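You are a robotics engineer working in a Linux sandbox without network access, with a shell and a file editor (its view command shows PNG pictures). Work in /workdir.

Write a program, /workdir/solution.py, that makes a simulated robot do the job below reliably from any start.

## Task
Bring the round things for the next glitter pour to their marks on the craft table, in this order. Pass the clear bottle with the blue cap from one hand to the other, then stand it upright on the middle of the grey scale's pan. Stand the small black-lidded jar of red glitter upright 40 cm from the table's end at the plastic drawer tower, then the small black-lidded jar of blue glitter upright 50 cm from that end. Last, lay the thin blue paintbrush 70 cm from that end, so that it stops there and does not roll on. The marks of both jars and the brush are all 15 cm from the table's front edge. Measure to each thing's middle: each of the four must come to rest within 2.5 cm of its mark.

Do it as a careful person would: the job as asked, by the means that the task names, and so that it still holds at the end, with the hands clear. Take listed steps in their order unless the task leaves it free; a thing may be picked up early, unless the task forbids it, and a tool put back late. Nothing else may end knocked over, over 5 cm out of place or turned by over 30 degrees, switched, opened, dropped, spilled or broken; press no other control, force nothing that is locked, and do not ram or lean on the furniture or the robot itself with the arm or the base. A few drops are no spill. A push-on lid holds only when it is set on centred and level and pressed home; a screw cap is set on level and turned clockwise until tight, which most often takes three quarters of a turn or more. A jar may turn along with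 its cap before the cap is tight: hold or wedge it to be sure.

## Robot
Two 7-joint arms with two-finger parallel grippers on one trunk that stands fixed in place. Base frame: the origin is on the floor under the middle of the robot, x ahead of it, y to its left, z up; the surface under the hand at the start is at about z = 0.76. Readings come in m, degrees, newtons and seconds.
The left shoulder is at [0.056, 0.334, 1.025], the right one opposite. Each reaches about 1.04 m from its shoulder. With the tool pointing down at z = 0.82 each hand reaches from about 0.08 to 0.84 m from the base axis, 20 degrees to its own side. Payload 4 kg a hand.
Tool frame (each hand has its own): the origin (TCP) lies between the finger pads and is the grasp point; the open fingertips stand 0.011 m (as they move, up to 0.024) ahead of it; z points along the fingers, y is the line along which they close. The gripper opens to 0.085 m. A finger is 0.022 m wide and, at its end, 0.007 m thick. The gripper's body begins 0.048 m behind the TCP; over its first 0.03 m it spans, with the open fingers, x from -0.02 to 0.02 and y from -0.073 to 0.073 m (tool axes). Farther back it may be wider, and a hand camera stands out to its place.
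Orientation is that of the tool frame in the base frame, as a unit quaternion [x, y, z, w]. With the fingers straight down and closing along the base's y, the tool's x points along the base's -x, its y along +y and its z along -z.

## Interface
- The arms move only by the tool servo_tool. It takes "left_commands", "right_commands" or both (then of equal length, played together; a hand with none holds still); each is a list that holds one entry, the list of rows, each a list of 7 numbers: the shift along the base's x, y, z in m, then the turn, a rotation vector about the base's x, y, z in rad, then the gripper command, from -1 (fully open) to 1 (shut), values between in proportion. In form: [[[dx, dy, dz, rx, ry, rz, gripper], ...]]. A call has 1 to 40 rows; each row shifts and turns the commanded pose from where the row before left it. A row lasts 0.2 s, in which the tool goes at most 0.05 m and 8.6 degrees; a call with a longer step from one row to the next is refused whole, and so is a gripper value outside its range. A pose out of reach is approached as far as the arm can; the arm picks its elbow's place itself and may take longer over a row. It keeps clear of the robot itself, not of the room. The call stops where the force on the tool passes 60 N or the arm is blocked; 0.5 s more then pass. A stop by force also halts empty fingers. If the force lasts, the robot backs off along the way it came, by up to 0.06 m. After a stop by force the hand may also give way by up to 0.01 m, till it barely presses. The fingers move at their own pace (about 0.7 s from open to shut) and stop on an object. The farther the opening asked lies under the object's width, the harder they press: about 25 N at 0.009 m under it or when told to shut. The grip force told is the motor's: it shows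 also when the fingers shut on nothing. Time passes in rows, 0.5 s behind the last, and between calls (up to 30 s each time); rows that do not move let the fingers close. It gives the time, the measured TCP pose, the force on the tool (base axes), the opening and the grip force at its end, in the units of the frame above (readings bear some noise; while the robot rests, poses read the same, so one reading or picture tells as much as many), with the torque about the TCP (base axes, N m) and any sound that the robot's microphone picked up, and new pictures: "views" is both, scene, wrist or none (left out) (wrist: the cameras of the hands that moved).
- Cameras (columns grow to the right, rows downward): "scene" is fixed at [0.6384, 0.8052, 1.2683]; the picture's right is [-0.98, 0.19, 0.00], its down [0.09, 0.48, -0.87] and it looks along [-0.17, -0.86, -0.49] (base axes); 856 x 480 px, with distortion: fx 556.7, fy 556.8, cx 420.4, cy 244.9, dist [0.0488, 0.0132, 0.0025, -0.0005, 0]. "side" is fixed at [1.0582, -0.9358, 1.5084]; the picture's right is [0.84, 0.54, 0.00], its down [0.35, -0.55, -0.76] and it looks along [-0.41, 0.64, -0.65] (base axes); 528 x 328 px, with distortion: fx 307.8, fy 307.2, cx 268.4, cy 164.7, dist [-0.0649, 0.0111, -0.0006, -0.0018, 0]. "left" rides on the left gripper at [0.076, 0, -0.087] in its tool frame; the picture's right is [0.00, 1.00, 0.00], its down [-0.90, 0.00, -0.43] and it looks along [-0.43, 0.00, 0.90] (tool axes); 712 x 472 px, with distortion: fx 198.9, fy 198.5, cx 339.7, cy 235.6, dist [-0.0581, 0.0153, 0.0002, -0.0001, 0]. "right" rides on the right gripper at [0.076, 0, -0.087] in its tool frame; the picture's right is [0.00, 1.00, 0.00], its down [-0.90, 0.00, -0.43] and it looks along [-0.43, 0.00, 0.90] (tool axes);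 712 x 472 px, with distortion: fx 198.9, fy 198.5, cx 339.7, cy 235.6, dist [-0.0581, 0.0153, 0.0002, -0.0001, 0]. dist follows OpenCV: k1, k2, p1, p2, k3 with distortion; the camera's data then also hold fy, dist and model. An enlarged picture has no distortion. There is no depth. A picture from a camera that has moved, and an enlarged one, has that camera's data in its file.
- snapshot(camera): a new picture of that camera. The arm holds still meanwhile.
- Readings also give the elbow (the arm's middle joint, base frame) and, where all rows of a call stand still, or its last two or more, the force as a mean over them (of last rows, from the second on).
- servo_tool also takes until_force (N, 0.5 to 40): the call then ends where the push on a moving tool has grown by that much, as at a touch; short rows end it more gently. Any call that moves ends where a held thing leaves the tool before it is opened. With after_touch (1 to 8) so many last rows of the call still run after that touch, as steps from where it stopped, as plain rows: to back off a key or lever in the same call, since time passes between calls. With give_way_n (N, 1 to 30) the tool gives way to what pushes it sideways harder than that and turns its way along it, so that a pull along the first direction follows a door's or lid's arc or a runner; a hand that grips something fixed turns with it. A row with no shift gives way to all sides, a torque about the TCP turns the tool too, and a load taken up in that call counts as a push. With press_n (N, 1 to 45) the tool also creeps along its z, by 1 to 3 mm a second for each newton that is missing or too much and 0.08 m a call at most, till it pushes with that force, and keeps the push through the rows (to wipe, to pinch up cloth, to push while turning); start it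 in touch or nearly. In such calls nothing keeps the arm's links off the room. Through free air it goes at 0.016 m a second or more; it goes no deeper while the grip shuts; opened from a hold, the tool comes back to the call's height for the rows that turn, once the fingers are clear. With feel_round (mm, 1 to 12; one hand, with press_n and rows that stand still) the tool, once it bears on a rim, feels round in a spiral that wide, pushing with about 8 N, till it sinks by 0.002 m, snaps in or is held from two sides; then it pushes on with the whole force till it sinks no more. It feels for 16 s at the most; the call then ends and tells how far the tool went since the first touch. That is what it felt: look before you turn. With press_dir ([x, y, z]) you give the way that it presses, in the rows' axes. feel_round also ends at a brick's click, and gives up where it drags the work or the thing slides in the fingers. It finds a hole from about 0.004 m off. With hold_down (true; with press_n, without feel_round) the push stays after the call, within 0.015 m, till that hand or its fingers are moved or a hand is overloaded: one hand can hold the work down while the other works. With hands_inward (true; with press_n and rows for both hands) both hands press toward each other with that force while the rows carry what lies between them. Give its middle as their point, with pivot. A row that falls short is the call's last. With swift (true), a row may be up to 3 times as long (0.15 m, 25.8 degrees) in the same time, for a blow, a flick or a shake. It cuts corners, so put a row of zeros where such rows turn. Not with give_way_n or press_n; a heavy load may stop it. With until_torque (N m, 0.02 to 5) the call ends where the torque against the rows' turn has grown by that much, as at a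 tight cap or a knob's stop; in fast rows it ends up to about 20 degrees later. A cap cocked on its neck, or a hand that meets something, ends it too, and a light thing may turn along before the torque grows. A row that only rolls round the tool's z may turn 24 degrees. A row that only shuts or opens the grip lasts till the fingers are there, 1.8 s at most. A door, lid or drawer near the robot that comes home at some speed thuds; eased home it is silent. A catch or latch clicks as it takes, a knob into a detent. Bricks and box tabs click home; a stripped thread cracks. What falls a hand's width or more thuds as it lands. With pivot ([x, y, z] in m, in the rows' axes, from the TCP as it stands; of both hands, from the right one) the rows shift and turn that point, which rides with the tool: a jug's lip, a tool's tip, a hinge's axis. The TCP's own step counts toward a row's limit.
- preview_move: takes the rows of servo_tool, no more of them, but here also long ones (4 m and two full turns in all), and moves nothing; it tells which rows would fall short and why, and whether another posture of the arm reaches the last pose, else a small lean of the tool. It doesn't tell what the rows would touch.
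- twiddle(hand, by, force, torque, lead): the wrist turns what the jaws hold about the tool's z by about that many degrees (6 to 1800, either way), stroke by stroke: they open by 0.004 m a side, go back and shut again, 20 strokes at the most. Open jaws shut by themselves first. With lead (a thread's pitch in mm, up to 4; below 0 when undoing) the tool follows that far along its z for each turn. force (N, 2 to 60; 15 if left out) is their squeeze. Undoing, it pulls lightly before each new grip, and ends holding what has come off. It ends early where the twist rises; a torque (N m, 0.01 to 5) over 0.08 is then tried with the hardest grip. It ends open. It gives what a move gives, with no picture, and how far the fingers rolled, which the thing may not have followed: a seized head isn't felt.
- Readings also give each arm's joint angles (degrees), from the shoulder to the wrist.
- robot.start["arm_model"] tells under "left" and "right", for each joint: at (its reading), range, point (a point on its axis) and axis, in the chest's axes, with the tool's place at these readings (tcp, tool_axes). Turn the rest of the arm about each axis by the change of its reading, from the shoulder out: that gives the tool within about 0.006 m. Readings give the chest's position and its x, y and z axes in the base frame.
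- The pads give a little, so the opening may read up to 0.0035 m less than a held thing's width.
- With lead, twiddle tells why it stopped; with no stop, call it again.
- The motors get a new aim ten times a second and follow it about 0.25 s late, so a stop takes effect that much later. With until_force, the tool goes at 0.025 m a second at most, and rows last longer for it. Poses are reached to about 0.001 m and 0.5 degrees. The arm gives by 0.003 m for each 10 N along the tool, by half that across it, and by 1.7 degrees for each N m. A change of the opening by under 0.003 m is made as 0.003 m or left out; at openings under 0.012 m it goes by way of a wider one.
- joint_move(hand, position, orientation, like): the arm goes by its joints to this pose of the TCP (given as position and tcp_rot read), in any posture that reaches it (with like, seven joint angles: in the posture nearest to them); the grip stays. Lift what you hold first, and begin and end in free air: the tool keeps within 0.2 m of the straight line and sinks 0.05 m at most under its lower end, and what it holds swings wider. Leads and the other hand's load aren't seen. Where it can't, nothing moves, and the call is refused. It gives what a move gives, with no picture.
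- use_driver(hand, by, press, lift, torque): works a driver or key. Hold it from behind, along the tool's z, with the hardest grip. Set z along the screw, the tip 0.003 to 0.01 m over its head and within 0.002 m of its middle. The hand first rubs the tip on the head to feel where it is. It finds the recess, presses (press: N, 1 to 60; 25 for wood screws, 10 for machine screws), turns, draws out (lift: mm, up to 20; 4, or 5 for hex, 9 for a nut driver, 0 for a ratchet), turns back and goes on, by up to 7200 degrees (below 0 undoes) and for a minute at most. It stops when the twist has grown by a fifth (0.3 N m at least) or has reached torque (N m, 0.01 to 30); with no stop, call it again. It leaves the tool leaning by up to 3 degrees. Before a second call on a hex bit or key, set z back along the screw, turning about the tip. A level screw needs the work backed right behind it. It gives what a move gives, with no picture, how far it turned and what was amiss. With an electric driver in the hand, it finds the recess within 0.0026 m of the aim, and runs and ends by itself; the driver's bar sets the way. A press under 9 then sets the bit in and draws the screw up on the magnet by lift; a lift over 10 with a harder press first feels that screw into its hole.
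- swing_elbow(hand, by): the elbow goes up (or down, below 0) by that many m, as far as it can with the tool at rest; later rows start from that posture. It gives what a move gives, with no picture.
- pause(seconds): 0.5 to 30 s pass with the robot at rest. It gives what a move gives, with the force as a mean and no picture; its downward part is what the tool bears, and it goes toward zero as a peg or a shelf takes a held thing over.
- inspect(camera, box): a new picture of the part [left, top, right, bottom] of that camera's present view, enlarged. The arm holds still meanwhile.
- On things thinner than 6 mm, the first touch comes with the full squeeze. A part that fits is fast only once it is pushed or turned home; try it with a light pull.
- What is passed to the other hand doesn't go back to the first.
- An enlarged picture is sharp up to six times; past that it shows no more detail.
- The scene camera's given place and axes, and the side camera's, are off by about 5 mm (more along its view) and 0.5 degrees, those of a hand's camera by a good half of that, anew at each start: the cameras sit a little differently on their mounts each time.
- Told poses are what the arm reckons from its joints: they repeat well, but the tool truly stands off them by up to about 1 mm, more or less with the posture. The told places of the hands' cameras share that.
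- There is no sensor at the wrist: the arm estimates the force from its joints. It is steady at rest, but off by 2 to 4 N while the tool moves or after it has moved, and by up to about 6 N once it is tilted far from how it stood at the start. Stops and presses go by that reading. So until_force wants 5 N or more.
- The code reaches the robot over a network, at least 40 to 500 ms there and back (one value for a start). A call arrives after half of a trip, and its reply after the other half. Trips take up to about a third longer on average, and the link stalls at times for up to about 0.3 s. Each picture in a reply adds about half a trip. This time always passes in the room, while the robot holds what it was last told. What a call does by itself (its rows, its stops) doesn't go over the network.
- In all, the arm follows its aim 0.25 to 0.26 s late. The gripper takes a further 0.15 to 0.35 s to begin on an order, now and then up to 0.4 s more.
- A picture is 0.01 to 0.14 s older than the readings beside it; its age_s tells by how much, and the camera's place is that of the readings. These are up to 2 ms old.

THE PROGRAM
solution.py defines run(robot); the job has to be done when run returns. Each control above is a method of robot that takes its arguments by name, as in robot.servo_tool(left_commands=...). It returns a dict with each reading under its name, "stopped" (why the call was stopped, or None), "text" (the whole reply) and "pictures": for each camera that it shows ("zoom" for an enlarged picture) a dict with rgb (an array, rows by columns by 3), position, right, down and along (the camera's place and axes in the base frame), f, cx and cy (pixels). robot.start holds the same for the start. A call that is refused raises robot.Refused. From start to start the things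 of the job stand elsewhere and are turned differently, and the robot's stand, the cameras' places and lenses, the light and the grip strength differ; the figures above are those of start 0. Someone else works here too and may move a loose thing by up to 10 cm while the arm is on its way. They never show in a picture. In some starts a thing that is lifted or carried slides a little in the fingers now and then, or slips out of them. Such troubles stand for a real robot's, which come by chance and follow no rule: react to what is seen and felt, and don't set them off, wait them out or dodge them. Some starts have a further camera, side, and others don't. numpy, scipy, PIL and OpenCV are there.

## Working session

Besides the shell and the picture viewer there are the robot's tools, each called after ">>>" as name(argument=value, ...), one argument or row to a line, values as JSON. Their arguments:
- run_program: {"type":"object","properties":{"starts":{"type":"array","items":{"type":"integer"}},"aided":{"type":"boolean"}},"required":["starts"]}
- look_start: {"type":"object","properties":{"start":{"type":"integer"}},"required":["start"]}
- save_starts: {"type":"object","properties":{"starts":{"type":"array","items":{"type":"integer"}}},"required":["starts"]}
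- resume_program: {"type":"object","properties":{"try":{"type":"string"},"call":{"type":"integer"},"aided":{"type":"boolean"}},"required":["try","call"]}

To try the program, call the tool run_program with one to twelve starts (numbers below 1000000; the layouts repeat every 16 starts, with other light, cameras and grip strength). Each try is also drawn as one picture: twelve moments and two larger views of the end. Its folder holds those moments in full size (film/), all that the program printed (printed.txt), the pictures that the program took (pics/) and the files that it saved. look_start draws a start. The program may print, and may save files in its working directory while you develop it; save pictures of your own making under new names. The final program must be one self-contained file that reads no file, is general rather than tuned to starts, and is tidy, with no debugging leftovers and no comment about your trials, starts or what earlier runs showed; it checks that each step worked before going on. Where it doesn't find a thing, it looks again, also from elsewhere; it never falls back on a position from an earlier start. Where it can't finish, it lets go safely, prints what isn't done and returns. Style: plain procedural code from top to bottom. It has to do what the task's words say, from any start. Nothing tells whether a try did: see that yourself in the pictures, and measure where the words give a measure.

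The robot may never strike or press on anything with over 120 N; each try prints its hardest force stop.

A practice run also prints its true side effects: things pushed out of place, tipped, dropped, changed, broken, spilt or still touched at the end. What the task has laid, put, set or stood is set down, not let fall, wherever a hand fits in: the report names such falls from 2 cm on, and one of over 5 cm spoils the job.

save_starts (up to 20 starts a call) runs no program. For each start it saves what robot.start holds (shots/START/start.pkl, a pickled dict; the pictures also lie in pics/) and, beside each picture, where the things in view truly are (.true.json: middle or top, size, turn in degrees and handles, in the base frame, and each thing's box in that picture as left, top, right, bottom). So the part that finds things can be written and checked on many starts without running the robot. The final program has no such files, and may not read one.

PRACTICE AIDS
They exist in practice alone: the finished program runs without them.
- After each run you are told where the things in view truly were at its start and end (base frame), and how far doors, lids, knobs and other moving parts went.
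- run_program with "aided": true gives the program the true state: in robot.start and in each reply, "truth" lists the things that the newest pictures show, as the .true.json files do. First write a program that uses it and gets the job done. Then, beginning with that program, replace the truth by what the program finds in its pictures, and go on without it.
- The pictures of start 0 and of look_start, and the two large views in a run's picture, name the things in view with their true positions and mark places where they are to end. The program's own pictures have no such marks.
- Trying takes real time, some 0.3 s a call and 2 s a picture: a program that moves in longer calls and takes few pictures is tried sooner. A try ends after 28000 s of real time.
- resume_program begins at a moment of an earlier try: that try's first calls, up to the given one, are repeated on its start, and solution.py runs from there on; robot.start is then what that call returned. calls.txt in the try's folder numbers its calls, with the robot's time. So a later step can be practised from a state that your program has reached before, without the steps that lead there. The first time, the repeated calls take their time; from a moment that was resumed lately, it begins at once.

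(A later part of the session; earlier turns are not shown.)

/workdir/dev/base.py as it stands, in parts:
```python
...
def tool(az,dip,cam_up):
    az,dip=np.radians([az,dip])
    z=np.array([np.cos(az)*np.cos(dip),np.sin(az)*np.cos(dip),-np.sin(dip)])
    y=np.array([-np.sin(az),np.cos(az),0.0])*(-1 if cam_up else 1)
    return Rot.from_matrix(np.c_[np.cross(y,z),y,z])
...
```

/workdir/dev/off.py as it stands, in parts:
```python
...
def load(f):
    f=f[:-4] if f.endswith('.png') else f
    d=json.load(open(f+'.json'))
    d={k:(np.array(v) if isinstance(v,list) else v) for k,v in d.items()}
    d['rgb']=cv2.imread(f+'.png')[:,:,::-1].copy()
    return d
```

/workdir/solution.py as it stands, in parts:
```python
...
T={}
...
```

```bash
cd /workdir; grep -E "MOVED" runs/004_start*/printed.txt | grep -v "0. 0. 0."; echo ---3; grep -E "resin bottle|grip" runs/004_start3/printed.txt | head -22 | cut -c1-150; for s in 1 6; do echo ---$s; grep -A7 "MOVED art" runs/004_start$s/printed.txt | cut -c1-160; grep -B2 "MOVED art" runs/004_start$s/printed.txt | cut -c1-160; done; for s in 1 2 4 5 6; do echo $s; grep REL runs/004_start$s/printed.txt | grep -v brush | sed -E 's/.*(bottle|jar).* d \[(.*)\] yaw.*tilt ([0-9]+).*/\1 \2 t\3/' | awk '{printf "%s%s/%s ", substr($1,1,1), $4*1000, $5}'; echo; done
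```

```text
---3
right grip 1 0.0312 34.4 [-0.2, 0.2, 1.2] None t 8.7
  REL grasp resin bottle True [0.448, -0.201, 0.834] d [-0.     0.    -0.078] yaw -164.0 tilt 0 w 0.0312 ff 34.4 F [-0.2, 0.2, 1.2] []
  REL lift resin bottle True [0.448, -0.201, 0.87] d [ 0.    -0.001 -0.077] yaw -164.0 tilt 0 w 0.0312 ff 35.1 F [-0.9, -0.3, -1.7] []
  REL  resin bottle True [0.52, -0.202, 0.868] d [-0.001  0.    -0.078] yaw -164.0 tilt 0 w 0.0312 ff 34.4 F [0.4, 0.0, -0.9] []
  REL  resin bottle True [0.52, -0.104, 0.868] d [-0.     0.    -0.078] yaw -164.0 tilt 0 w 0.0312 ff 34.8 F [1.1, -0.8, -1.3] []
  REL  resin bottle True [0.521, -0.007, 0.869] d [-0.     0.    -0.078] yaw -164.0 tilt 0 w 0.0312 ff 34.9 F [0.7, -0.9, -2.2] []
  REL  resin bottle True [0.519, 0.089, 0.869] d [ 0.    -0.001 -0.078] yaw -164.0 tilt 0 w 0.0312 ff 35.5 F [-0.1, -0.1, -1.0] []
  REL pre resin bottle True [0.518, 0.09, 0.87] d [-0.001  0.    -0.077] yaw -164.0 tilt 0 w 0.0312 ff 34.9 F [-0.3, -1.0, -1.7] []
  REL in resin bottle True [0.518, 0.09, 0.869] d [-0.001  0.    -0.078] yaw -164.0 tilt 0 w 0.0312 ff 34.8 F [-0.7, -0.9, -1.5] []
left grip 1 0.0 19.5 [-1.9, -1.4, 0.7] None t 25.7
  REL both resin bottle True [0.518, 0.09, 0.869] d [ 0.035 -0.091 -0.077] yaw -164.0 tilt 0 w 0.0 ff 19.5 F [-1.9, -1.4, 0.7] []
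right grip -0.4117647058823528 0.06 0.1 [-0.4, -0.5, 0.3] None t 27.3
  REL released resin bottle True [0.518, 0.089, 0.834] d [ 0.035 -0.092 -0.112] yaw -166.0 tilt 0 w 0.0 ff 18.8 F [-2.0, -1.4, 0.7] []
  REL  resin bottle True [0.518, 0.089, 0.834] d [ 0.036 -0.092 -0.112] yaw -166.0 tilt 0 w 0.0 ff 19.1 F [-1.5, -1.6, 1.5] []
  REL  resin bottle True [0.518, 0.089, 0.834] d [ 0.031 -0.096 -0.111] yaw -166.0 tilt 0 w 0.0 ff 19.3 F [-3.5, -0.8, 2.0] []
  REL  resin bottle True [0.518, 0.089, 0.834] d [ 0.028 -0.102 -0.111] yaw -166.0 tilt 0 w 0.0 ff 18.5 F [-2.2, -0.4, 0.1] []
  REL  resin bottle True [0.518, 0.089, 0.834] d [-0.079 -0.145 -0.111] yaw -166.0 tilt 0 w 0.0 ff 19.1 F [-2.6, -0.4, -1.5] []
  REL  resin bottle True [0.518, 0.089, 0.834] d [-0.183 -0.189 -0.112] yaw -166.0 tilt 0 w 0.0 ff 19.3 F [-3.8, 0.0, -0.4] []
  REL  resin bottle True [0.518, 0.089, 0.834] d [-0.288 -0.233 -0.113] yaw -166.0 tilt 0 w 0.0 ff 19.0 F [-3.8, -1.6, -0.1] []
  REL down resin bottle True [0.518, 0.089, 0.834] d [-0.288 -0.233 -0.082] yaw -166.0 tilt 0 w 0.0 ff 18.6 F [-3.4, -2.6, 0.8] []
left grip -1 0.0852 0.1 [-3.4, -2.6, 0.8] None t 42.8
  REL open resin bottle True [0.518, 0.089, 0.834] d [-0.288 -0.233 -0.082] yaw -166.0 tilt 0 w 0.0852 ff 0.1 F [-3.4, -2.6, 0.8] []
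---1
MOVED art brush [0. 0. 0.]
right go [ 0.42  -0.228  0.82 ] err 0.0005 0.5 None j [8.2, 29.5, -9.8, 117.7, 8.1, 33.6, 66.6] F [0.8, -0.6, 0.8] w 0.0349 t 84.0
right go [ 0.42  -0.228  0.786] err 0.0022 0.2 None j [9.2, 33.8, -8.5, 119.1, 9.6, 27.6, 65.4] F [0.6, 0.6, 3.7] w 0.0351 t 85.2
right grip 1 0.0 28.1 [1.2, 0.2, 7.8] None t 86.6
  REL grasp art brush True [0.425, -0.28, 0.764] d [ 0.004 -0.052 -0.025] yaw -88.0 tilt 77 w 0.0 ff 28.1 F [1.2, 0.2, 7.8] []
right go [ 0.42  -0.228  0.815] err 0.0035 0.3 None j [8.2, 30.5, -9.7, 118.5, 8.9, 31.6, 66.0] F [0.7, -0.3, 1.5] w 0.0 t 87.7
  REL lift art brush True [0.423, -0.281, 0.764] d [ 0.003 -0.053 -0.047] yaw -88.0 tilt 108 w 0.0 ff 27.7 F [0.7, -0.3, 1.5] []
right go [ 0.43  -0.159  0.812] err 0.0011 0.1 None j [18.0, 33.1, -9.3, 112.0, 8.5, 35.5, 57.4] F [0.3, -0.3, 0.5] w 0.0 t 89.0
left go [0.45 0.35 1.05] err 0.0008 0.2 None j [-66.2, 48.7, -111.9, 103.7, 50.9, 82.8, 156.6] F [1.4, -1.8, -0.4] w 0.0648 t 81.4
right go [ 0.42  -0.228  0.88 ] err 0.0005 0.4 None j [7.7, 22.4, -10.8, 114.0, 6.4, 44.2, 67.7] F [0.1, 0.0, 0.8] w 0.0349 t 83.0
MOVED art brush [0. 0. 0.]
---6
MOVED art brush [0. 0. 0.]
right go [ 0.544 -0.244  0.82 ] err 0.0009 0.4 None j [0.8, 40.6, -14.8, 94.5, 13.5, 46.6, 68.3] F [-1.4, 1.1, 0.2] w 0.0353 t 95.6
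right go [ 0.544 -0.244  0.786] err 0.0005 0.1 None j [1.3, 44.0, -13.8, 95.9, 14.6, 41.9, 67.4] F [0.4, -0.3, 0.0] w 0.0353 t 96.9
right grip 1 0.0 19.2 [0.4, -0.2, 0.4] None t 98.5
  REL grasp art brush True [0.473, -0.238, 0.764] d [-0.071  0.006 -0.022] yaw -106.0 tilt 54 w 0.0 ff 19.2 F [0.4, -0.2, 0.4] []
right go [ 0.544 -0.244  0.815] err 0.0009 0.1 None j [0.6, 41.1, -14.8, 94.8, 13.8, 45.8, 68.1] F [1.0, 2.0, -1.6] w 0.0 t 99.8
  REL lift art brush True [0.473, -0.238, 0.764] d [-0.071  0.007 -0.051] yaw -106.0 tilt 54 w 0.0 ff 19.9 F [1.0, 2.0, -1.6] []
right go [ 0.548 -0.184  0.815] err 0.0005 0.2 None j [8.0, 42.9, -14.5, 90.9, 13.6, 48.0, 61.8] F [-0.6, 1.0, -0.4] w 0.0 t 101.2
left go [0.45 0.35 1.05] err 0.0011 0.2 None j [-65.2, 49.7, -112.6, 103.5, 51.7, 84.0, 155.3] F [-0.6, -1.3, -1.6] w 0.0653 t 92.7
right go [ 0.544 -0.244  0.88 ] err 0.0009 0.3 None j [-0.7, 35.6, -16.5, 91.1, 11.3, 55.1, 70.7] F [-1.5, 0.4, 0.8] w 0.0353 t 94.4
MOVED art brush [0. 0. 0.]
1
b-78/t0 b-79/t0 b-79/t0 b-78/t0 b-79/t0 b-78/t0 b-78/t0 b-78/t0 b9/t0 b10/t0 b10/t0 b9/t0 b9/t0 b10/t0 b9/t0 b9/t0 b9/t0 b9/t0 b-169/t0 j-7/t0 j-6/t0 j-7/t0 j-7/t0 j-6/t0 j-7/t0 j-7/t1 j-126/t0 j-6/t0 j-6/t0 j-6/t0 j-6/t0 j-6/t0 j-6/t1 j-6/t0 j-126/t0 
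2
b-78/t0 b-77/t0 b-78/t0 b-78/t1 b-78/t0 b-78/t0 b-78/t0 b-78/t0 b9/t0 b9/t0 b9/t0 b9/t0 b9/t0 b9/t0 b9/t0 b9/t1 b9/t0 b10/t0 b-168/t0 j-6/t0 j-6/t0 j-6/t0 j-6/t1 j-6/t0 j-6/t0 j-6/t0 j-125/t0 j-7/t0 j-7/t0 j-7/t0 j-7/t0 j-7/t0 j-7/t0 j-7/t0 j-127/t0 
4
b-78/t0 b-77/t0 b-77/t0 b-77/t0 b-78/t0 b-78/t0 b-78/t0 b-78/t0 b8/t0 b9/t0 b8/t0 b9/t0 b9/t0 b9/t0 b8/t1 b9/t0 b8/t0 b8/t0 b-168/t0 j-7/t0 j-8/t0 j-7/t0 j-7/t0 j-7/t0 j-7/t0 j-7/t0 j-126/t0 j-6/t0 j-7/t0 j-6/t0 j-7/t0 j-7/t0 j-7/t0 j-7/t0 j-126/t0 
5
b-78/t0 b-79/t0 b-78/t0 b-78/t0 b-78/t0 b-78/t0 b-78/t0 b-78/t0 b10/t0 b9/t0 b9/t0 b10/t0 b10/t0 b9/t0 b10/t1 b9/t1 b9/t0 b9/t0 b-168/t0 j-6/t0 j-5/t0 j-5/t0 j-5/t0 j-5/t0 j-6/t0 j-5/t0 j-126/t0 j-6/t0 j-6/t0 j-7/t0 j-7/t0 j-6/t0 j-6/t0 j-6/t0 j-127/t0 
6
b-78/t0 b-78/t0 b-78/t0 b-78/t0 b-78/t0 b-78/t0 b-78/t0 b-78/t0 b9/t0 b9/t0 b9/t0 b9/t0 b10/t0 b9/t0 b10/t0 b10/t0 b9/t0 b9/t0 b-168/t0 j-6/t0 j-7/t0 j-7/t0 j-6/t0 j-7/t0 j-6/t0 j-7/t0 j-127/t0 j-6/t0 j-5/t0 j-6/t0 j-5/t0 j-6/t0 j-6/t0 j-6/t0 j-127/t0 
```

```bash
cd /workdir; grep -E "^left go" runs/004_start3/printed.txt | head -4 | cut -c1-260; for s in 1 2 4 5 6; do grep -E "^left go" runs/004_start$s/printed.txt | head -3 | cut -c1-130; done; ls runs/004_start3/pics/*.png | head -20; cat runs/004_start3/calls.txt | sed -n 10,14p
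```

```text
left go [0.482 0.19  0.96 ] err 0.0009 0.5 None j [-22.4, 118.2, -166.8, 121.8, 91.9, 113.2, 175.5] F [-2.0, 1.0, 0.7] w 0.0852 t 21.4
left go [0.493 0.161 0.88 ] err 0.077 0.7 None j [-19.5, 119.2, -169.4, 122.7, 93.9, 116.4, 175.1] F [-2.9, -0.5, 2.0] w 0.0852 t 22.3
left go [0.517 0.096 0.86 ] err 0.1261 0.7 None j [-24.5, 119.0, -161.6, 123.0, 93.3, 109.6, 175.3] F [-2.0, -1.4, 0.7] w 0.0852 t 23.5
left go [0.531 0.23  0.946] err 0.0633 6.4 None j [-26.3, 118.9, -159.9, 122.6, 93.3, 108.1, 175.3] F [-3.5, -0.8, 2.0] w 0.0 t 32.5
left go [0.384 0.191 0.96 ] err 0.0006 0.3 None j [-66.2, 87.1, -115.2, 136.6, 73.0, 50.0, 175.6] F [1.9, -2.0, 0.6] w 0.0853 t 18
left go [0.395 0.162 0.88 ] err 0.0005 0.6 None j [-61.2, 95.5, -100.5, 140.3, 95.3, 46.5, 167.5] F [2.8, 0.1, 0.4] w 0.0853 t 19.
left go [0.419 0.097 0.86 ] err 0.0005 0.3 None j [-46.4, 98.0, -97.5, 138.1, 112.3, 50.4, 152.7] F [3.6, -1.2, 0.5] w 0.0853 t 21
left go [0.383 0.092 0.96 ] err 0.0009 0.2 None j [-48.9, 33.1, -66.3, 140.2, 80.0, -18.1, 160.2] F [-0.2, 1.2, -0.1] w 0.0851 t 1
left go [0.394 0.063 0.88 ] err 0.0009 0.2 None j [13.8, 34.7, 9.7, 143.8, 66.7, -59.3, 175.5] F [1.7, 1.2, -2.7] w 0.0851 t 19.2
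left go [ 0.418 -0.002  0.86 ] err 0.0009 0.2 None j [23.3, 39.2, 5.7, 137.1, 54.6, -55.6, 173.8] F [0.4, 1.9, -1.5] w 0.0851 t 20
left go [0.383 0.091 0.96 ] err 0.0014 0.1 None j [-52.0, 40.0, -75.7, 140.2, 63.5, -8.7, 176.5] F [-1.1, 0.1, 0.8] w 0.0852 t 18.
left go [0.394 0.062 0.88 ] err 0.0011 0.4 None j [12.0, 34.5, 7.8, 143.2, 67.5, -58.1, 174.7] F [-1.3, 0.4, 0.6] w 0.0852 t 20.3
left go [ 0.418 -0.003  0.86 ] err 0.0003 0.2 None j [22.4, 39.0, 4.0, 137.1, 53.8, -54.5, 174.5] F [-1.0, -0.2, 0.1] w 0.0852 t 2
left go [0.385 0.141 0.961] err 0.0007 0.2 None j [-64.3, 59.8, -93.4, 138.7, 70.3, 14.9, 175.9] F [-1.7, 0.2, -0.3] w 0.0851 t 18
left go [0.396 0.112 0.881] err 0.0006 0.2 None j [6.5, 34.7, 15.4, 143.8, 78.8, -62.9, 174.9] F [-1.8, -0.3, 0.6] w 0.0851 t 21.3
left go [0.42  0.047 0.861] err 0.0011 0.4 None j [16.8, 39.3, 10.0, 139.3, 63.6, -59.9, 175.1] F [-2.5, 1.7, -0.8] w 0.0851 t 22.
left go [0.483 0.14  0.96 ] err 0.0008 0.3 None j [-50.5, 89.9, -112.1, 122.3, 81.4, 53.5, 175.9] F [0.8, -1.7, -2.0] w 0.0852 t 1
left go [0.494 0.111 0.88 ] err 0.0008 0.2 None j [-47.0, 97.5, -101.6, 124.3, 97.0, 49.2, 171.3] F [1.8, 1.2, -3.1] w 0.0852 t 20
left go [0.518 0.046 0.86 ] err 0.0003 0.4 None j [-36.1, 98.8, -99.0, 119.2, 106.6, 48.8, 164.0] F [0.7, -1.7, -3.1] w 0.0852 t 2
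runs/004_start3/pics/000_left.png
runs/004_start3/pics/000_right.png
runs/004_start3/pics/000_scene.png
runs/004_start3/pics/000_side.png
runs/004_start3/pics/002_right.png
runs/004_start3/pics/005_right.png
runs/004_start3/pics/007_right.png
runs/004_start3/pics/015_left.png
runs/004_start3/pics/015_scene.png
runs/004_start3/pics/016_left.png
runs/004_start3/pics/016_scene.png
runs/004_start3/pics/028_left.png
runs/004_start3/pics/028_scene.png
runs/004_start3/pics/031_left.png
runs/004_start3/pics/033_left.png
runs/004_start3/pics/038_left.png
runs/004_start3/pics/048_left.png
runs/004_start3/pics/049_left.png
runs/004_start3/pics/054_left.png
runs/004_start3/pics/064_left.png
10 16.1 s servo_tool
11 21.4 s servo_tool
12 22.3 s servo_tool
13 23.5 s servo_tool
14 25.7 s servo_tool
```

```bash
cd /workdir; cat > dev/kin.py <<'E'
import pickle,numpy as np
from scipy.spatial.transform import Rotation as Rot
from scipy.optimize import least_squares
from dev.base import tool
s=pickle.load(open('/workdir/shots/0/start.pkl','rb')); M=s['arm_model']; C=np.array([0,0,1.0247])
def fk(h,q):
    m=M[h]; R=np.eye(3); t=np.zeros(3); pts=[]
    for a,p,q0,qi in zip(m['axis'],m['point'],m['at'],q):
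        p=np.array(p); pts.append(R@p+t+C)
        Q=Rot.from_rotvec(np.array(a)/np.linalg.norm(a)*np.radians(qi-q0)).as_matrix()
        t=t+R@(p-Q@p); R=R@Q
    return R@np.array(m['tcp'])+t+C, R@np.array(m['tool_axes']).T, pts
def ik(h,p,R,psi,seed):
    sg=1 if h=='left' else -1
    def res(q):
        x,Q,pts=fk(h,q); sh,e,w=pts[1],pts[3],pts[5]
        d=(w-sh)/np.linalg.norm(w-sh); up=np.array([0,0,1.])-d*d[2]; up/=np.linalg.norm(up); side=np.cross(up,d)*sg
        a=np.degrees(np.arctan2((e-sh)@side,(e-sh)@up))
        return np.r_[(x-p)*100,Rot.from_matrix(Q@R.as_matrix().T).as_rotvec()*30,(a-psi)*0.1]
    o=least_squares(res,seed); q=(o.x+180)%360-180
    return q,o.cost,fk(h,q)[2][3]
E
cat > t.py <<'E'
from dev.kin import *
for up in (False,True):
  for p,az,dip in [((0.42,0.0,0.86),-70,35),((0.52,0.1,0.86),-70,35),((0.46,0.0,0.86),-45,35),((0.52,0.1,0.86),-45,35),((0.46,0.0,0.86),-45,45),((0.46,0.0,0.86),-60,20),((0.52,0.1,0.86),-60,20),((0.5,0.25,0.86),-45,20),((0.713,0.22,0.84),-20,20),((0.813,0.32,0.84),-10,20)]:
    if up and dip>30 or not up and dip<30: continue
    print(up,p,az,dip)
    for psi in (0,25,50,75):
        q,c,e=ik('left',np.array(p),tool(az,dip,up),psi,[-43,50,-76,120,90,30,-30 if up else 140])
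        print('    ',psi,np.round(q).astype(int),round(c,3),np.round(e,2))
E
python3 t.py
```

```text
False (0.42, 0.0, 0.86) -70 35
     0 [  20   39    2  137 -126   53   -5] 0.0 [0.31 0.25 1.35]
     25 [  -7   46  -35  136 -143   35   20] 0.0 [0.36 0.37 1.32]
     50 [-22  60 -60 135 178  27  67] 0.0 [0.39 0.47 1.24]
     75 [-28  78 -79 135 142  37 111] 0.0 [0.42 0.53 1.12]
False (0.52, 0.1, 0.86) -70 35
     0 [  0  42   1 121  84 -52 159] 0.0 [0.34 0.34 1.34]
     25 [-25  48 -33 120  89 -28 161] 0.0 [0.34 0.47 1.31]
     50 [-39  62 -59 120 106  -4 152] 0.0 [0.34 0.57 1.23]
     75 [-45  79 -79 119  91  20 173] 0.0 [0.34 0.63 1.11]
False (0.46, 0.0, 0.86) -45 35
     0 [  36   39    2  141 -168   55   -1] 0.0 [0.28 0.18 1.35]
     25 [  9  45 -35 140 173  54  29] 0.0 [0.35 0.29 1.32]
     50 [ -6  60 -60 139 157  61  58] 0.0 [0.42 0.38 1.24]
     75 [-12  78 -79 139 148  73  82] 0.0 [0.46 0.43 1.12]
False (0.52, 0.1, 0.86) -45 35
     0 [  11   39    2  137 -143   53   -4] 0.0 [0.32 0.28 1.35]
     25 [ -15   46  -35  136 -163   41   27] 0.0 [0.35 0.41 1.32]
     50 [-30  60 -60 136 168  41  66] 0.0 [0.37 0.52 1.24]
     75 [-36  78 -79 136 147  51  98] 0.0 [0.39 0.58 1.12]
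False (0.46, 0.0, 0.86) -45 45
     0 [  37   32    2  134 -165   31   -6] 0.0 [0.24 0.2  1.38]
     25 [  7  39 -40 132 156  33  42] 0.0 [0.32 0.31 1.35]
     50 [ -8  55 -66 132 135  48  73] 0.0 [0.4  0.39 1.27]
     75 [-12  73 -85 132 127  68  91] 0.0 [0.45 0.42 1.15]
True (0.46, 0.0, 0.86) -60 20
     0 [  18   54    2  140 -139   81 -172] 0.0 [0.39 0.23 1.27]
     25 [  -3   59  -27  139 -145   66 -151] 0.0 [0.42 0.36 1.24]
     50 [ -19   72  -50  138 -159   54 -125] 0.0 [0.43 0.47 1.16]
     75 [ -28   88  -69  138 -178   49  -94] 0.0 [0.43 0.53 1.04]
True (0.52, 0.1, 0.86) -60 20
     0 [ -3  53   2 131  63 -73   3] 0.0 [0.39 0.35 1.28]
     25 [ -25   58  -28  130 -120   51 -164] 0.0 [0.38 0.48 1.25]
     50 [ -40   70  -52  130 -135   31 -140] 0.0 [0.36 0.59 1.17]
     75 [-49  87 -70 129 179  21 -86] 0.0 [0.33 0.65 1.05]
True (0.5, 0.25, 0.86) -45 20
     0 [-27  54   2 140  69 -76  13] 0.0 [0.36 0.49 1.27]
     25 [ -49   59  -27  139 -116   53 -156] 0.0 [0.29 0.6  1.24]
     50 [ -64   72  -50  138 -132   32 -135] 0.0 [0.23 0.69 1.16]
     75 [-73  88 -69 138 180  21 -81] 0.0 [0.17 0.73 1.04]
True (0.713, 0.22, 0.84) -20 20
     0 [   2   56    1  118 -161   65  177] 0.0 [0.41 0.32 1.26]
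     25 [ -18   61  -27  118 -165   58 -157] 0.0 [0.41 0.45 1.23]
     50 [ -32   73  -51  117 -174   54 -129] 0.0 [0.39 0.55 1.15]
     75 [-41  89 -70 117 177  54 -99] 0.0 [0.37 0.61 1.04]
True (0.813, 0.32, 0.84) -10 20
     0 [  -4   59    1  101 -161   51  172] 0.0 [0.42 0.36 1.24]
     25 [ -22   63  -27  100 -168   45 -159] 0.0 [0.41 0.48 1.22]
     50 [ -35   74  -51  100 -178   43 -128] 0.0 [0.39 0.57 1.14]
     75 [-43  89 -71  99 172  44 -97] 0.0 [0.36 0.62 1.04]
```

```bash
cd /workdir; cat > dev/aided2.py <<'E'
import numpy as np, cv2, pickle
from scipy.spatial.transform import Rotation as Rot
S={};T={}
LOG=open('log.txt','w')
def log(*a): print(*a,file=LOG,flush=True)
SH={'left':np.array([0.056,0.334,1.025]),'right':np.array([0.056,-0.334,1.025])}
def pose(h):
    r=S['r']; return np.array(r[h+'_position']), Rot.from_quat(r[h+'_tcp_rot'])
def tool(az,dip):
    az,dip=np.radians([az,dip])
    z=np.array([np.cos(az)*np.cos(dip),np.sin(az)*np.cos(dip),-np.sin(dip)])
    y=np.array([np.sin(az),-np.cos(az),0.0])
    return Rot.from_matrix(np.c_[np.cross(y,z),y,z])
def U(az): return np.array([np.cos(np.radians(az)),np.sin(np.radians(az)),0])
def G(w): return float(1-2*w/0.085)
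def upd(r):
    for t in r.get('truth',[]):
        if t['name']!='lid':
            o=T.get(t['name'])
            if o and 'centre' in t and t['name']!=S.get('held') and 'stick' not in t['name'] and np.linalg.norm(np.subtract(o['centre'],t['centre']))>0.004:
                log('MOVED',t['name'],o['centre'],t['centre'],o.get('yaw'),t.get('yaw'),t.get('tilt'))
            T[t['name']]=t
def rel(h):
    r=S['r']; name=S.get('held')
    if not name: return ''
    t=T[name];p,R=pose(h)
    return 'REL %s %s tilt %s yaw %s'%(name,np.round(R.inv().apply(np.array(t['centre'])-p)*1000).astype(int),t['tilt'],t['yaw'])
def go(robot,h,p,az=None,dip=None,g=None,step=0.04,turn=8,**kw):
    a0,d0=S[h]; az=a0 if az is None else az; dip=d0 if dip is None else dip
    if g is not None: S['g'+h]=g
    p0,R0=pose(h); p=np.array(p,float)
    n=max(1,int(np.ceil(max(np.linalg.norm(p-p0)/step,np.hypot(az-a0,dip-d0)/turn))))
    rows=[]
    for k in range(1,n+1):
        R=tool(a0+(az-a0)*k/n,d0+(dip-d0)*k/n); rows.append([float(v) for v in (*((p-p0)/n),*(R*R0.inv()).as_rotvec(),S['g'+h])]); R0=R
    for i in range(0,len(rows),40):
        S['r']=robot.servo_tool(**{h+'_commands':[rows[i:i+40]]},**kw)
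    S[h]=(az,dip); r=S['r']; upd(r)
    q,Q=pose(h)
    extra=[l for l in r['text'].split('\n') if not l.startswith(('left_','right_','clock','chest','left joints','right joints'))]
    log(r['clock'],h,np.round(p,3),round(az),round(dip),'err',round(np.linalg.norm(q-p)*1000),round(np.degrees((Q*R0.inv()).magnitude())),'j',np.round(r[h+'_joint angles']).astype(int),'F',r[h+'_ft_force'],'w',r[h+'_width'],rel(h),(r['stopped'] or '')[:150],str(extra)[:200] if extra else '')
    if 'views' in kw and r.get('truth'):
        S.setdefault('truths',[]).append((r['clock'],{c:p['position'] for c,p in r['pictures'].items()},dict(T)))
    return r
def grip(robot,h,g):
    S['g'+h]=g
    S['r']=robot.servo_tool(**{h+'_commands':[[[0,0,0,0,0,0,g]]]}); upd(S['r'])
    log(S['r']['clock'],h,'grip',S['r'][h+'_width'],S['r'][h+'_finger_force'],rel(h))
def carry(robot,h,p,az=None,n=3):
    p0,_=pose(h); a0=S[h][0]; az=a0 if az is None else az
    for k in range(1,n+1):
        go(robot,h,p0+(np.array(p)-p0)*k/n,a0+(az-a0)*k/n,step=0.025,turn=5)
def azim(h,p): return float(np.degrees(np.arctan2(p[1]-SH[h][1],p[0]-SH[h][0])))
def C(n): return np.array(T[n]['centre'])
def approach(robot,h,name,az,dip,zs,g):
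    for _ in range(3):
        b=C(name)
        for z in zs:
            a=az(name) if callable(az) else az
            go(robot,h,[b[0],b[1],z],a,dip,g=g,views='wrist',step=0.04 if z==zs[0] else 0.02)
            if np.linalg.norm(C(name)-b)>0.004: break
        else: return
        go(robot,h,[*pose(h)[0][:2],zs[0]])
def run(robot):
    S.update(r=robot.start,gleft=-1,gright=-1,left=(-180,90),right=(180,90)); upd(robot.start)
    fs=T['table front strip']['top']; front=fs[0]-0.13; end=fs[1]+0.9
    go(robot,'right',[front+0.12,-0.22,1.08],170,views='wrist')
    go(robot,'left',[front+0.16,0.48,1.08],-140,views='wrist')
    go(robot,'left',[front+0.17,0.12,1.05],-160,views='wrist')
    pan=np.array(T['kitchen scale pan']['top'])
    go(robot,'left',[front+0.22,pan[1],1.03],0,60,views='wrist')
    go(robot,'left',[0.42,0.28,1.05],-60,60)
    B='resin bottle'
    approach(robot,'right',B,105,90,[1.0,0.945,0.912],G(0.07))
    S['held']=B
    grip(robot,'right',1); b=pose('right')[0]
    go(robot,'right',[b[0],b[1],0.945],step=0.012,views='wrist')
    hx,hy=front+0.13,end-0.66
    carry(robot,'right',[hx,b[1],0.945],n=1)
    carry(robot,'right',[hx,hy,0.945])
    az=-75; u=U(az)
    g=C(B)+[0,0,-0.074+0.055]-0.003*u
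    go(robot,'left',g-0.12*u+[0,0,0.08],az,20)
    go(robot,'left',g-0.09*u,views='wrist')
    go(robot,'left',g,step=0.02,views='both')
    grip(robot,'left',1)
    if S['r']['left_width']<0.05: log('FAIL handover'); pickle.dump(S['truths'],open('truths.pkl','wb')); return
    grip(robot,'right',G(0.06))
    go(robot,'right',pose('right')[0]+[0,0,0.06],step=0.02)
    go(robot,'right',[0.48,-0.15,1.05],120,views='wrist')
    z=pose('left')[0][2]
    carry(robot,'left',[front+0.2,pan[1]-0.04,z],-55,n=2)
    go(robot,'left',pose('left')[0],views='wrist')
    carry(robot,'left',[pan[0]-0.003,pan[1],z],0)
    go(robot,'left',pose('left')[0]-[0,0,0.03],step=0.005,until_force=6)
    grip(robot,'left',-1); S['held']=None
    go(robot,'left',pose('left')[0]+[-0.07,0,0.03],step=0.02)
    go(robot,'left',[pan[0]-0.1,pan[1],1.0],0,50,views='wrist')
    for name,d in(('red glitter jar',0.4),('blue glitter jar',0.5)):
        j=C(name); a=azim('left',j)
        go(robot,'left',j-0.1*U(a)+[0,0,0.13],a,45,g=-1,views='wrist')
        approach(robot,'left',name,a,70,[0.89,0.84,0.795],G(0.075))
        S['held']=name; grip(robot,'left',1); j=pose('left')[0]
        go(robot,'left',[j[0],j[1],0.825],step=0.012)
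        carry(robot,'left',[front+0.15,j[1]+0.04,0.825],n=1)
        carry(robot,'left',[front+0.15,end-d,0.825],az=-50)
        go(robot,'left',pose('left')[0]-[0,0,0.04],step=0.005,until_force=6)
        grip(robot,'left',G(0.065)); S['held']=None
        go(robot,'left',pose('left')[0]+[0,0,0.12],views='wrist')
    go(robot,'left',[0.45,0.35,1.05],-20,80,g=-1)
    name='art brush'
    approach(robot,'right',name,lambda n:T[n]['yaw']+180,90,[0.93,0.82,0.786],G(0.04))
    S['held']=name; grip(robot,'right',1); j=pose('right')[0]
    go(robot,'right',[j[0],j[1],0.812],step=0.012,views='wrist')
    carry(robot,'right',[front+0.15,end-0.7,0.812],90,n=4)
    go(robot,'right',pose('right')[0]-[0,0,0.035],step=0.004,until_force=6)
    grip(robot,'right',G(0.02)); S['held']=None
    go(robot,'right',pose('right')[0]+[0,0,0.15],g=G(0.02))
    go(robot,'right',pose('right')[0]+[0,0,0.03],g=-1,views='wrist')
    pickle.dump(S['truths'],open('truths.pkl','wb'))
E
cp dev/aided2.py solution.py
```

```text
(no output)
```

>>> run_program(
  starts=[3],
  aided=true,
)

```text
start 3: the program ran to its end; ended at 136 s after 71 calls; force stops 0; side effects: none; picture: runs/005_start3/film.png
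truly, at the start (base frame, m): resin bottle middle [0.448, -0.201, 0.834], turned -164.0 degrees; kitchen scale pan top [0.813, 0.32, 0.778], turned -90.0 degrees; red glitter jar middle [0.67, 0.13, 0.784], turned -90.0 degrees; table front strip top [0.54, -0.15, 0.76], turned -90.0 degrees; blue glitter jar middle [0.67, 0.02, 0.784], turned -90.0 degrees; art brush middle [0.578, -0.195, 0.765], turned -90.0 degrees; lid middle [0.448, -0.201, 0.903], turned -164.0 degrees; lid middle [0.62, 0.44, 0.806], turned -90.0 degrees; silver glitter jar middle [0.62, 0.44, 0.784], turned -90.0 degrees; lid middle [0.67, 0.13, 0.806], turned -90.0 degrees; kitchen scale tare button middle [0.709, 0.265, 0.779], slid to -0.0 (shut 0.0, open 0.002); lid middle [0.67, 0.02, 0.806], turned -90.0 degrees; stir stick middle [0.534, 0.582, 0.761], turned -94.0 degrees; stir stick middle [0.566, 0.59, 0.761], turned -89.0 degrees; stir stick middle [0.598, 0.582, 0.761], turned -92.0 degrees; mixing cup middle [0.75, 0.5, 0.803], turned -90.0 degrees
truly, at the end (base frame, m): resin bottle middle [0.814, 0.322, 0.852], turned -90.0 degrees; kitchen scale pan top [0.813, 0.32, 0.778], turned -90.0 degrees; red glitter jar middle [0.56, 0.345, 0.784], turned -121.0 degrees; table front strip top [0.54, -0.15, 0.76], turned -90.0 degrees; blue glitter jar middle [0.561, 0.251, 0.784], turned -113.0 degrees; art brush middle [0.561, 0.05, 0.765], turned -90.0 degrees; lid middle [0.561, 0.251, 0.806], turned -113.0 degrees; lid middle [0.56, 0.345, 0.806], turned -121.0 degrees; resin l letter middle [0.769, -0.024, 0.766], turned -90.0 degrees; lid middle [0.62, 0.44, 0.806], turned -90.0 degrees; letter mould middle [0.795, 0.05, 0.765], turned -90.0 degrees; letter mould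 left edge middle [0.793, 0.116, 0.765], turned to 0.0 degrees (shut 0.0, open 80.0); letter mould right edge middle [0.794, -0.018, 0.765], turned to 0.0 degrees (shut 0.0, open 80.0); kitchen scale tare button middle [0.709, 0.265, 0.779], slid to -0.0 (shut 0.0, open 0.002); silver glitter jar middle [0.62, 0.44, 0.784], turned -90.0 degrees; charm mould left edge middle [0.795, -0.118, 0.762], turned to 0.0 degrees (shut 0.0, open 80.0)
truly, parts that move: kitchen scale tare button slides from 0 (shut) to 2 (open) mm: -0 at the start, -0 to -0 on the way, -0 at the end; charm mould right edge turns from 0 (shut) to 80 (open) degrees: -0 at the start, -0 to -0 on the way, -0 at the end; charm mould left edge turns from 0 (shut) to 80 (open) degrees: 0 at the start, 0 to 0 on the way, 0 at the end; timer dial turns from 0 (shut) to 355 (open) degrees: 0 at the start, 0 to 0 on the way, 0 at the end; letter mould left edge turns from 0 (shut) to 80 (open) degrees: 0 at the start, 0 to 0 on the way, 0 at the end; letter mould right edge turns from 0 (shut) to 80 (open) degrees: 0 at the start, 0 to 0 on the way, 0 at the end
```

```bash
cd /workdir; ls runs/005_start3; cut -c1-175 runs/005_start3/log.txt
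```

```text
calls.txt
film
film.png
log.txt
pics
printed.txt
solution.py
truths.pkl
1.5 right [ 0.53 -0.22  1.08] 170 90 err 1 0 j [ -3  26 -27  69  12  87 148] F [-0.4, -0.8, 1.7] w 0.0852   
3.6 left [0.57 0.48 1.08] -140 90 err 0 0 j [-44  46 -74  57  45 102 129] F [-1.1, -0.1, 0.5] w 0.0852   
6.4 left [0.58 0.12 1.05] -160 90 err 0 1 j [ -2  49 -69  54  46 100 112] F [-1.3, 1.0, 1.1] w 0.0852   
11.5 left [0.63 0.32 1.03] 0 60 err 1 0 j [-25  22 -36  95  26  39 -22] F [-2.0, -0.7, 0.0] w 0.0852   
14.0 left [0.42 0.28 1.05] -60 60 err 1 0 j [ -84   34 -102  112   15   54   41] F [0.8, -0.5, 1.1] w 0.0852   
16.6 right [ 0.448 -0.201  1.   ] 105 90 err 0 0 j [  6  17 -16  96   5  68  81] F [0.0, -0.7, 0.0] w 0.0704   
18.0 right [ 0.448 -0.201  0.945] 105 90 err 0 0 j [  6  21 -16 102   7  58  80] F [-0.1, -0.2, 1.3] w 0.0704   
19.3 right [ 0.448 -0.201  0.912] 105 90 err 0 0 j [  7  24 -16 105   8  53  79] F [-0.9, -1.0, 1.1] w 0.0704   
21.2 right grip 0.0312 34.3 REL resin bottle [ 0  0 78] tilt 0 yaw -164.0
22.5 right [ 0.448 -0.201  0.945] 105 90 err 1 0 j [  6  21 -16 102   6  58  80] F [0.0, -0.2, -2.1] w 0.0312 REL resin bottle [ 0  0 78] tilt 0 yaw -165.0  
24.2 right [ 0.54  -0.201  0.945] 105 90 err 1 0 j [  6  31 -15  84   9  65  83] F [-1.3, 0.0, -2.1] w 0.0312 REL resin bottle [ 1  0 79] tilt 0 yaw -165.0  
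26.0 right [ 0.54  -0.104  0.944] 105 90 err 1 0 j [ 16  35 -15  77   9  68  73] F [0.7, 0.4, -1.9] w 0.0312 REL resin bottle [ 0  0 79] tilt 1 yaw -164.0  
27.5 right [ 0.54  -0.007  0.945] 105 90 err 1 1 j [ 28  42 -13  64  10  75  65] F [-0.6, -1.1, -2.3] w 0.0312 REL resin bottle [ 0  0 79] tilt 0 yaw -164.0  
29.1 right [0.54  0.09  0.945] 105 90 err 0 0 j [ 36  51 -13  46  10  83  59] F [-0.8, -1.1, -2.7] w 0.0312 REL resin bottle [ 0  0 79] tilt 0 yaw -165.0  
31.2 left [0.508 0.209 0.927] -75 20 err 1 0 j [-66  86 -85 113  27  31  68] F [-2.6, -0.3, 1.5] w 0.0852 REL resin bottle [-15   1 135] tilt 1 yaw -165.0  
32.5 left [0.516 0.18  0.847] -75 20 err 1 0 j [-62  93 -76 113  32  24  72] F [-2.2, 0.1, 0.8] w 0.0852 REL resin bottle [50  0 80] tilt 1 yaw -165.0  
34.4 left [0.539 0.093 0.847] -75 20 err 1 0 j [-48  90 -73 112  33  11  67] F [-2.3, 1.1, 0.4] w 0.0852 REL resin bottle [20  1 -5] tilt 1 yaw -165.0  
36.7 left grip 0.0576 34.6 REL resin bottle [20 -1 -4] tilt 1 yaw -164.0
38.3 right grip 0.06 0.1 REL resin bottle [ 0  3 79] tilt 1 yaw -164.0
39.8 right [0.54  0.09  1.005] 105 90 err 1 0 j [ 37  51 -13  35  10  94  60] F [-0.1, -0.4, 0.7] w 0.06 REL resin bottle [ -1   3 139] tilt 1 yaw -164.0  
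42.7 right [ 0.48 -0.15  1.05] 120 90 err 1 0 j [ 10  22 -19  80   7  79  91] F [-0.2, -0.2, 0.8] w 0.06 REL resin bottle [179 172 185] tilt 1 yaw -164.0  
44.4 left [0.575 0.187 0.846] -65 20 err 1 0 j [-59  90 -74 111  33  12  67] F [-2.9, -2.7, -0.6] w 0.0576 REL resin bottle [20 -1 -4] tilt 0 yaw -154.0  
45.9 left [0.61  0.28  0.846] -55 20 err 1 0 j [-67  91 -74 108  32  14  67] F [-3.5, -1.4, 0.3] w 0.0576 REL resin bottle [20 -2 -4] tilt 1 yaw -144.0  
46.9 left [0.61  0.28  0.846] -55 20 err 1 0 j [-67  91 -74 108  32  14  67] F [-2.4, -0.6, 0.1] w 0.0576 REL resin bottle [20 -2 -4] tilt 1 yaw -144.0  
48.5 left [0.676 0.293 0.846] -37 20 err 0 0 j [-59  82 -64 112  26 -15  60] F [-2.5, 0.5, 0.1] w 0.0576 REL resin bottle [20 -2 -4] tilt 0 yaw -126.0  
50.8 left [0.743 0.307 0.846] -18 20 err 0 1 j [-45  76 -56 111   9 -40  58] F [-2.5, -0.6, 1.0] w 0.0576 REL resin bottle [21 -2 -4] tilt 1 yaw -108.0  
52.4 left [0.81  0.32  0.846] 0 20 err 1 0 j [-31  76 -55 102 -10 -57  58] F [-4.2, -2.0, 1.3] w 0.0576 REL resin bottle [21 -2 -3] tilt 0 yaw -89.0  
54.5 left [0.81  0.321 0.816] 0 20 err 15 1 j [-31  78 -54 101  -8 -58  58] F [-1.6, -1.6, 2.0] w 0.0576 REL resin bottle [21 -2 -3] tilt 0 yaw -89.0 stopped in row 7 (left ha
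55.8 left grip 0.0848 0.1 REL resin bottle [20 -2 -4] tilt 0 yaw -90.0
58.2 left [0.741 0.32  0.862] 0 20 err 1 0 j [-35  73 -56 116 -10 -66  56] F [-1.8, 0.0, 1.9] w 0.0848   
61.0 left [0.713 0.32  1.   ] 0 50 err 1 0 j [ -35   41  -62   94 -106  -40  122] F [-3.0, -0.9, -0.5] w 0.0848   
63.8 left [0.575 0.162 0.914] -18 45 err 2 1 j [-25  41 -62 126 -59 -39  73] F [-2.4, -1.9, 0.4] w 0.0848   
66.0 left [0.67 0.13 0.89] -18 70 err 1 1 j [ -13   57  -64   81 -116  -58  139] F [-1.5, -1.0, 0.7] w 0.0748   
68.2 left [0.67 0.13 0.84] -18 70 err 1 0 j [ -12   59  -60   84 -111  -53  134] F [-1.9, 0.4, 1.4] w 0.0748   
69.7 left [0.67  0.13  0.795] -18 70 err 2 0 j [ -10   63  -57   85 -107  -49  130] F [-2.0, 0.1, 2.8] w 0.0748   
72.1 left grip 0.0388 33.7 REL red glitter jar [-3 -2 11] tilt 0 yaw -90.0
73.4 left [0.669 0.13  0.825] -18 70 err 0 1 j [ -11   60  -59   85 -109  -51  132] F [-2.5, -1.1, -1.5] w 0.0388 REL red glitter jar [-3 -2 10] tilt 1 yaw -90.0  
75.9 left [0.56  0.17  0.825] -18 70 err 1 0 j [ -18   50  -58  109 -104  -42  117] F [-2.4, -0.4, -0.2] w 0.0388 REL red glitter jar [-3 -2 11] tilt 0 yaw -90.0  
77.4 left [0.56  0.229 0.825] -29 70 err 1 0 j [ -32   53  -64  111 -105  -40  138] F [-1.0, -0.3, -0.3] w 0.0388 REL red glitter jar [-3 -2 11] tilt 0 yaw -101.0  
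78.9 left [0.56  0.29  0.825] -39 70 err 1 0 j [ -44   58  -69  109 -111  -44  163] F [-0.7, -0.5, 1.1] w 0.0388 REL red glitter jar [-3 -1 10] tilt 0 yaw -111.0  
81.5 left [0.56  0.35  0.825] -50 70 err 6 1 j [ -51   92 -108  104  -91  -88  175] F [-2.7, -0.5, 0.4] w 0.0388 REL red glitter jar [-4 -1 11] tilt 0 yaw -121.0  ['left hand 
82.4 left [0.56  0.344 0.785] -50 70 err 38 1 j [ -49   97 -113  105  -87  -95  175] F [-1.2, 0.3, 1.3] w 0.0388 REL red glitter jar [-4 -1 11] tilt 0 yaw -121.0  ['left hand 
84.0 left grip 0.0656 0.2 REL red glitter jar [-14  -1  37] tilt 0 yaw -121.0
85.6 left [0.56  0.344 0.944] -50 70 err 1 0 j [ -45   87 -125   97  -97 -104  175] F [-1.8, -1.0, 0.4] w 0.0656   
88.8 left [0.581 0.066 0.914] -27 45 err 3 0 j [ -17   87 -107  118  -58  -90  109] F [-1.4, -1.0, -0.2] w 0.0852   
90.7 left [0.67 0.02 0.89] -27 70 err 1 0 j [  -1   83 -105   71  -78  -92  139] F [-2.6, -0.4, 1.4] w 0.0752   
92.9 left [0.67 0.02 0.84] -27 70 err 1 0 j [  -2   87 -103   73  -75  -89  137] F [-2.3, 0.7, 3.1] w 0.0752   
94.4 left [0.67  0.02  0.795] -27 70 err 0 0 j [  -2   91 -101   75  -72  -86  136] F [-2.4, 0.5, 2.9] w 0.0752   
96.7 left grip 0.0388 33.7 REL blue glitter jar [-4 -1 10] tilt 0 yaw -90.0
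98.0 left [0.67  0.02  0.825] -27 70 err 0 0 j [  -2   88 -102   74  -75  -87  136] F [-2.6, 0.3, 0.1] w 0.0388 REL blue glitter jar [-4 -2 11] tilt 0 yaw -90.0  
99.8 left [0.56  0.06  0.825] -27 70 err 1 0 j [ -10   89 -103  100  -76  -94  118] F [-1.1, -1.2, -0.1] w 0.0388 REL blue glitter jar [-4 -2 10] tilt 0 yaw -90.0  
101.2 left [0.56  0.124 0.824] -35 70 err 1 0 j [ -20   90 -106  105  -78  -92  131] F [-1.7, -0.3, 1.4] w 0.0388 REL blue glitter jar [-4 -1 11] tilt 0 yaw -97.0  
102.5 left [0.56  0.187 0.825] -42 70 err 0 1 j [ -30   92 -108  107  -82  -91  147] F [-2.1, -1.4, 0.8] w 0.0388 REL blue glitter jar [-4 -1 10] tilt 0 yaw -105.0  
103.9 left [0.56  0.25  0.825] -50 70 err 0 1 j [ -38   94 -110  107  -86  -91  163] F [-2.4, -0.9, 1.3] w 0.0388 REL blue glitter jar [-5 -1 10] tilt 0 yaw -112.0  
106.5 left [0.56  0.25  0.785] -50 70 err 10 0 j [ -39   97 -107  107  -83  -89  164] F [-2.0, -0.6, 2.2] w 0.0388 REL blue glitter jar [-4 -1 10] tilt 0 yaw -113.0 stopped in
107.8 left grip 0.0648 0.1 REL blue glitter jar [-4 -1 10] tilt 0 yaw -113.0
109.9 left [0.56  0.25  0.915] -50 70 err 1 0 j [ -37   85 -116  101  -95  -95  164] F [-2.2, -0.8, 0.2] w 0.0648   
112.0 left [0.45 0.35 1.05] -20 80 err 0 1 j [ -55   58 -118  100 -122 -100  142] F [-1.1, -1.0, 1.8] w 0.0852   
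114.6 right [ 0.578 -0.195  0.93 ] 90 90 err 1 0 j [  9  36 -10  78   6  67  71] F [0.0, -0.3, -0.1] w 0.04   
116.6 right [ 0.578 -0.195  0.82 ] 90 90 err 1 0 j [ 9 44 -9 85  8 51 69] F [-0.1, -0.4, 1.4] w 0.04   
117.9 right [ 0.578 -0.195  0.786] 90 90 err 1 1 j [10 47 -8 86  9 47 68] F [0.9, -0.8, 0.6] w 0.04   
119.6 right grip 0.0084 34.9 REL art brush [ 0 -1 22] tilt 1 yaw -90.0
121.1 right [ 0.578 -0.195  0.812] 90 90 err 1 0 j [ 9 45 -9 85  8 50 69] F [0.4, -1.1, -1.4] w 0.0084 REL art brush [ 0  0 22] tilt 1 yaw -90.0  
122.6 right [ 0.574 -0.134  0.812] 90 90 err 1 0 j [16 47 -9 82  8 52 63] F [-0.4, -0.3, 1.1] w 0.0084 REL art brush [ 0  0 21] tilt 1 yaw -90.0  
123.9 right [ 0.569 -0.072  0.812] 90 90 err 1 0 j [23 49 -7 77  7 55 59] F [-1.4, -1.4, 0.1] w 0.0084 REL art brush [ 0  0 21] tilt 1 yaw -90.0  
125.4 right [ 0.565 -0.011  0.812] 90 90 err 1 0 j [28 52 -7 70  7 58 54] F [-0.7, -1.0, 1.0] w 0.0084 REL art brush [ 0  0 22] tilt 1 yaw -90.0  
126.8 right [0.56  0.05  0.812] 90 90 err 1 0 j [34 56 -7 61  7 64 49] F [0.0, -1.6, 0.7] w 0.0084 REL art brush [ 1  0 22] tilt 1 yaw -90.0  
129.4 right [0.561 0.05  0.777] 90 90 err 10 1 j [34 58 -7 62  6 61 49] F [-0.3, -0.1, 0.8] w 0.0084 REL art brush [ 0  0 22] tilt 1 yaw -90.0 stopped in row 9 (right hand): t
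130.8 right grip 0.0204 0.1 REL art brush [ 0  0 22] tilt 0 yaw -90.0
133.0 right [0.561 0.05  0.937] 90 90 err 2 0 j [34 50 -8 51  6 80 50] F [0.9, -0.9, 1.2] w 0.0204   
135.3 right [0.561 0.049 0.965] 90 90 err 2 0 j [34 49 -8 46  6 86 50] F [-0.5, -0.8, 0.3] w 0.0852   
```

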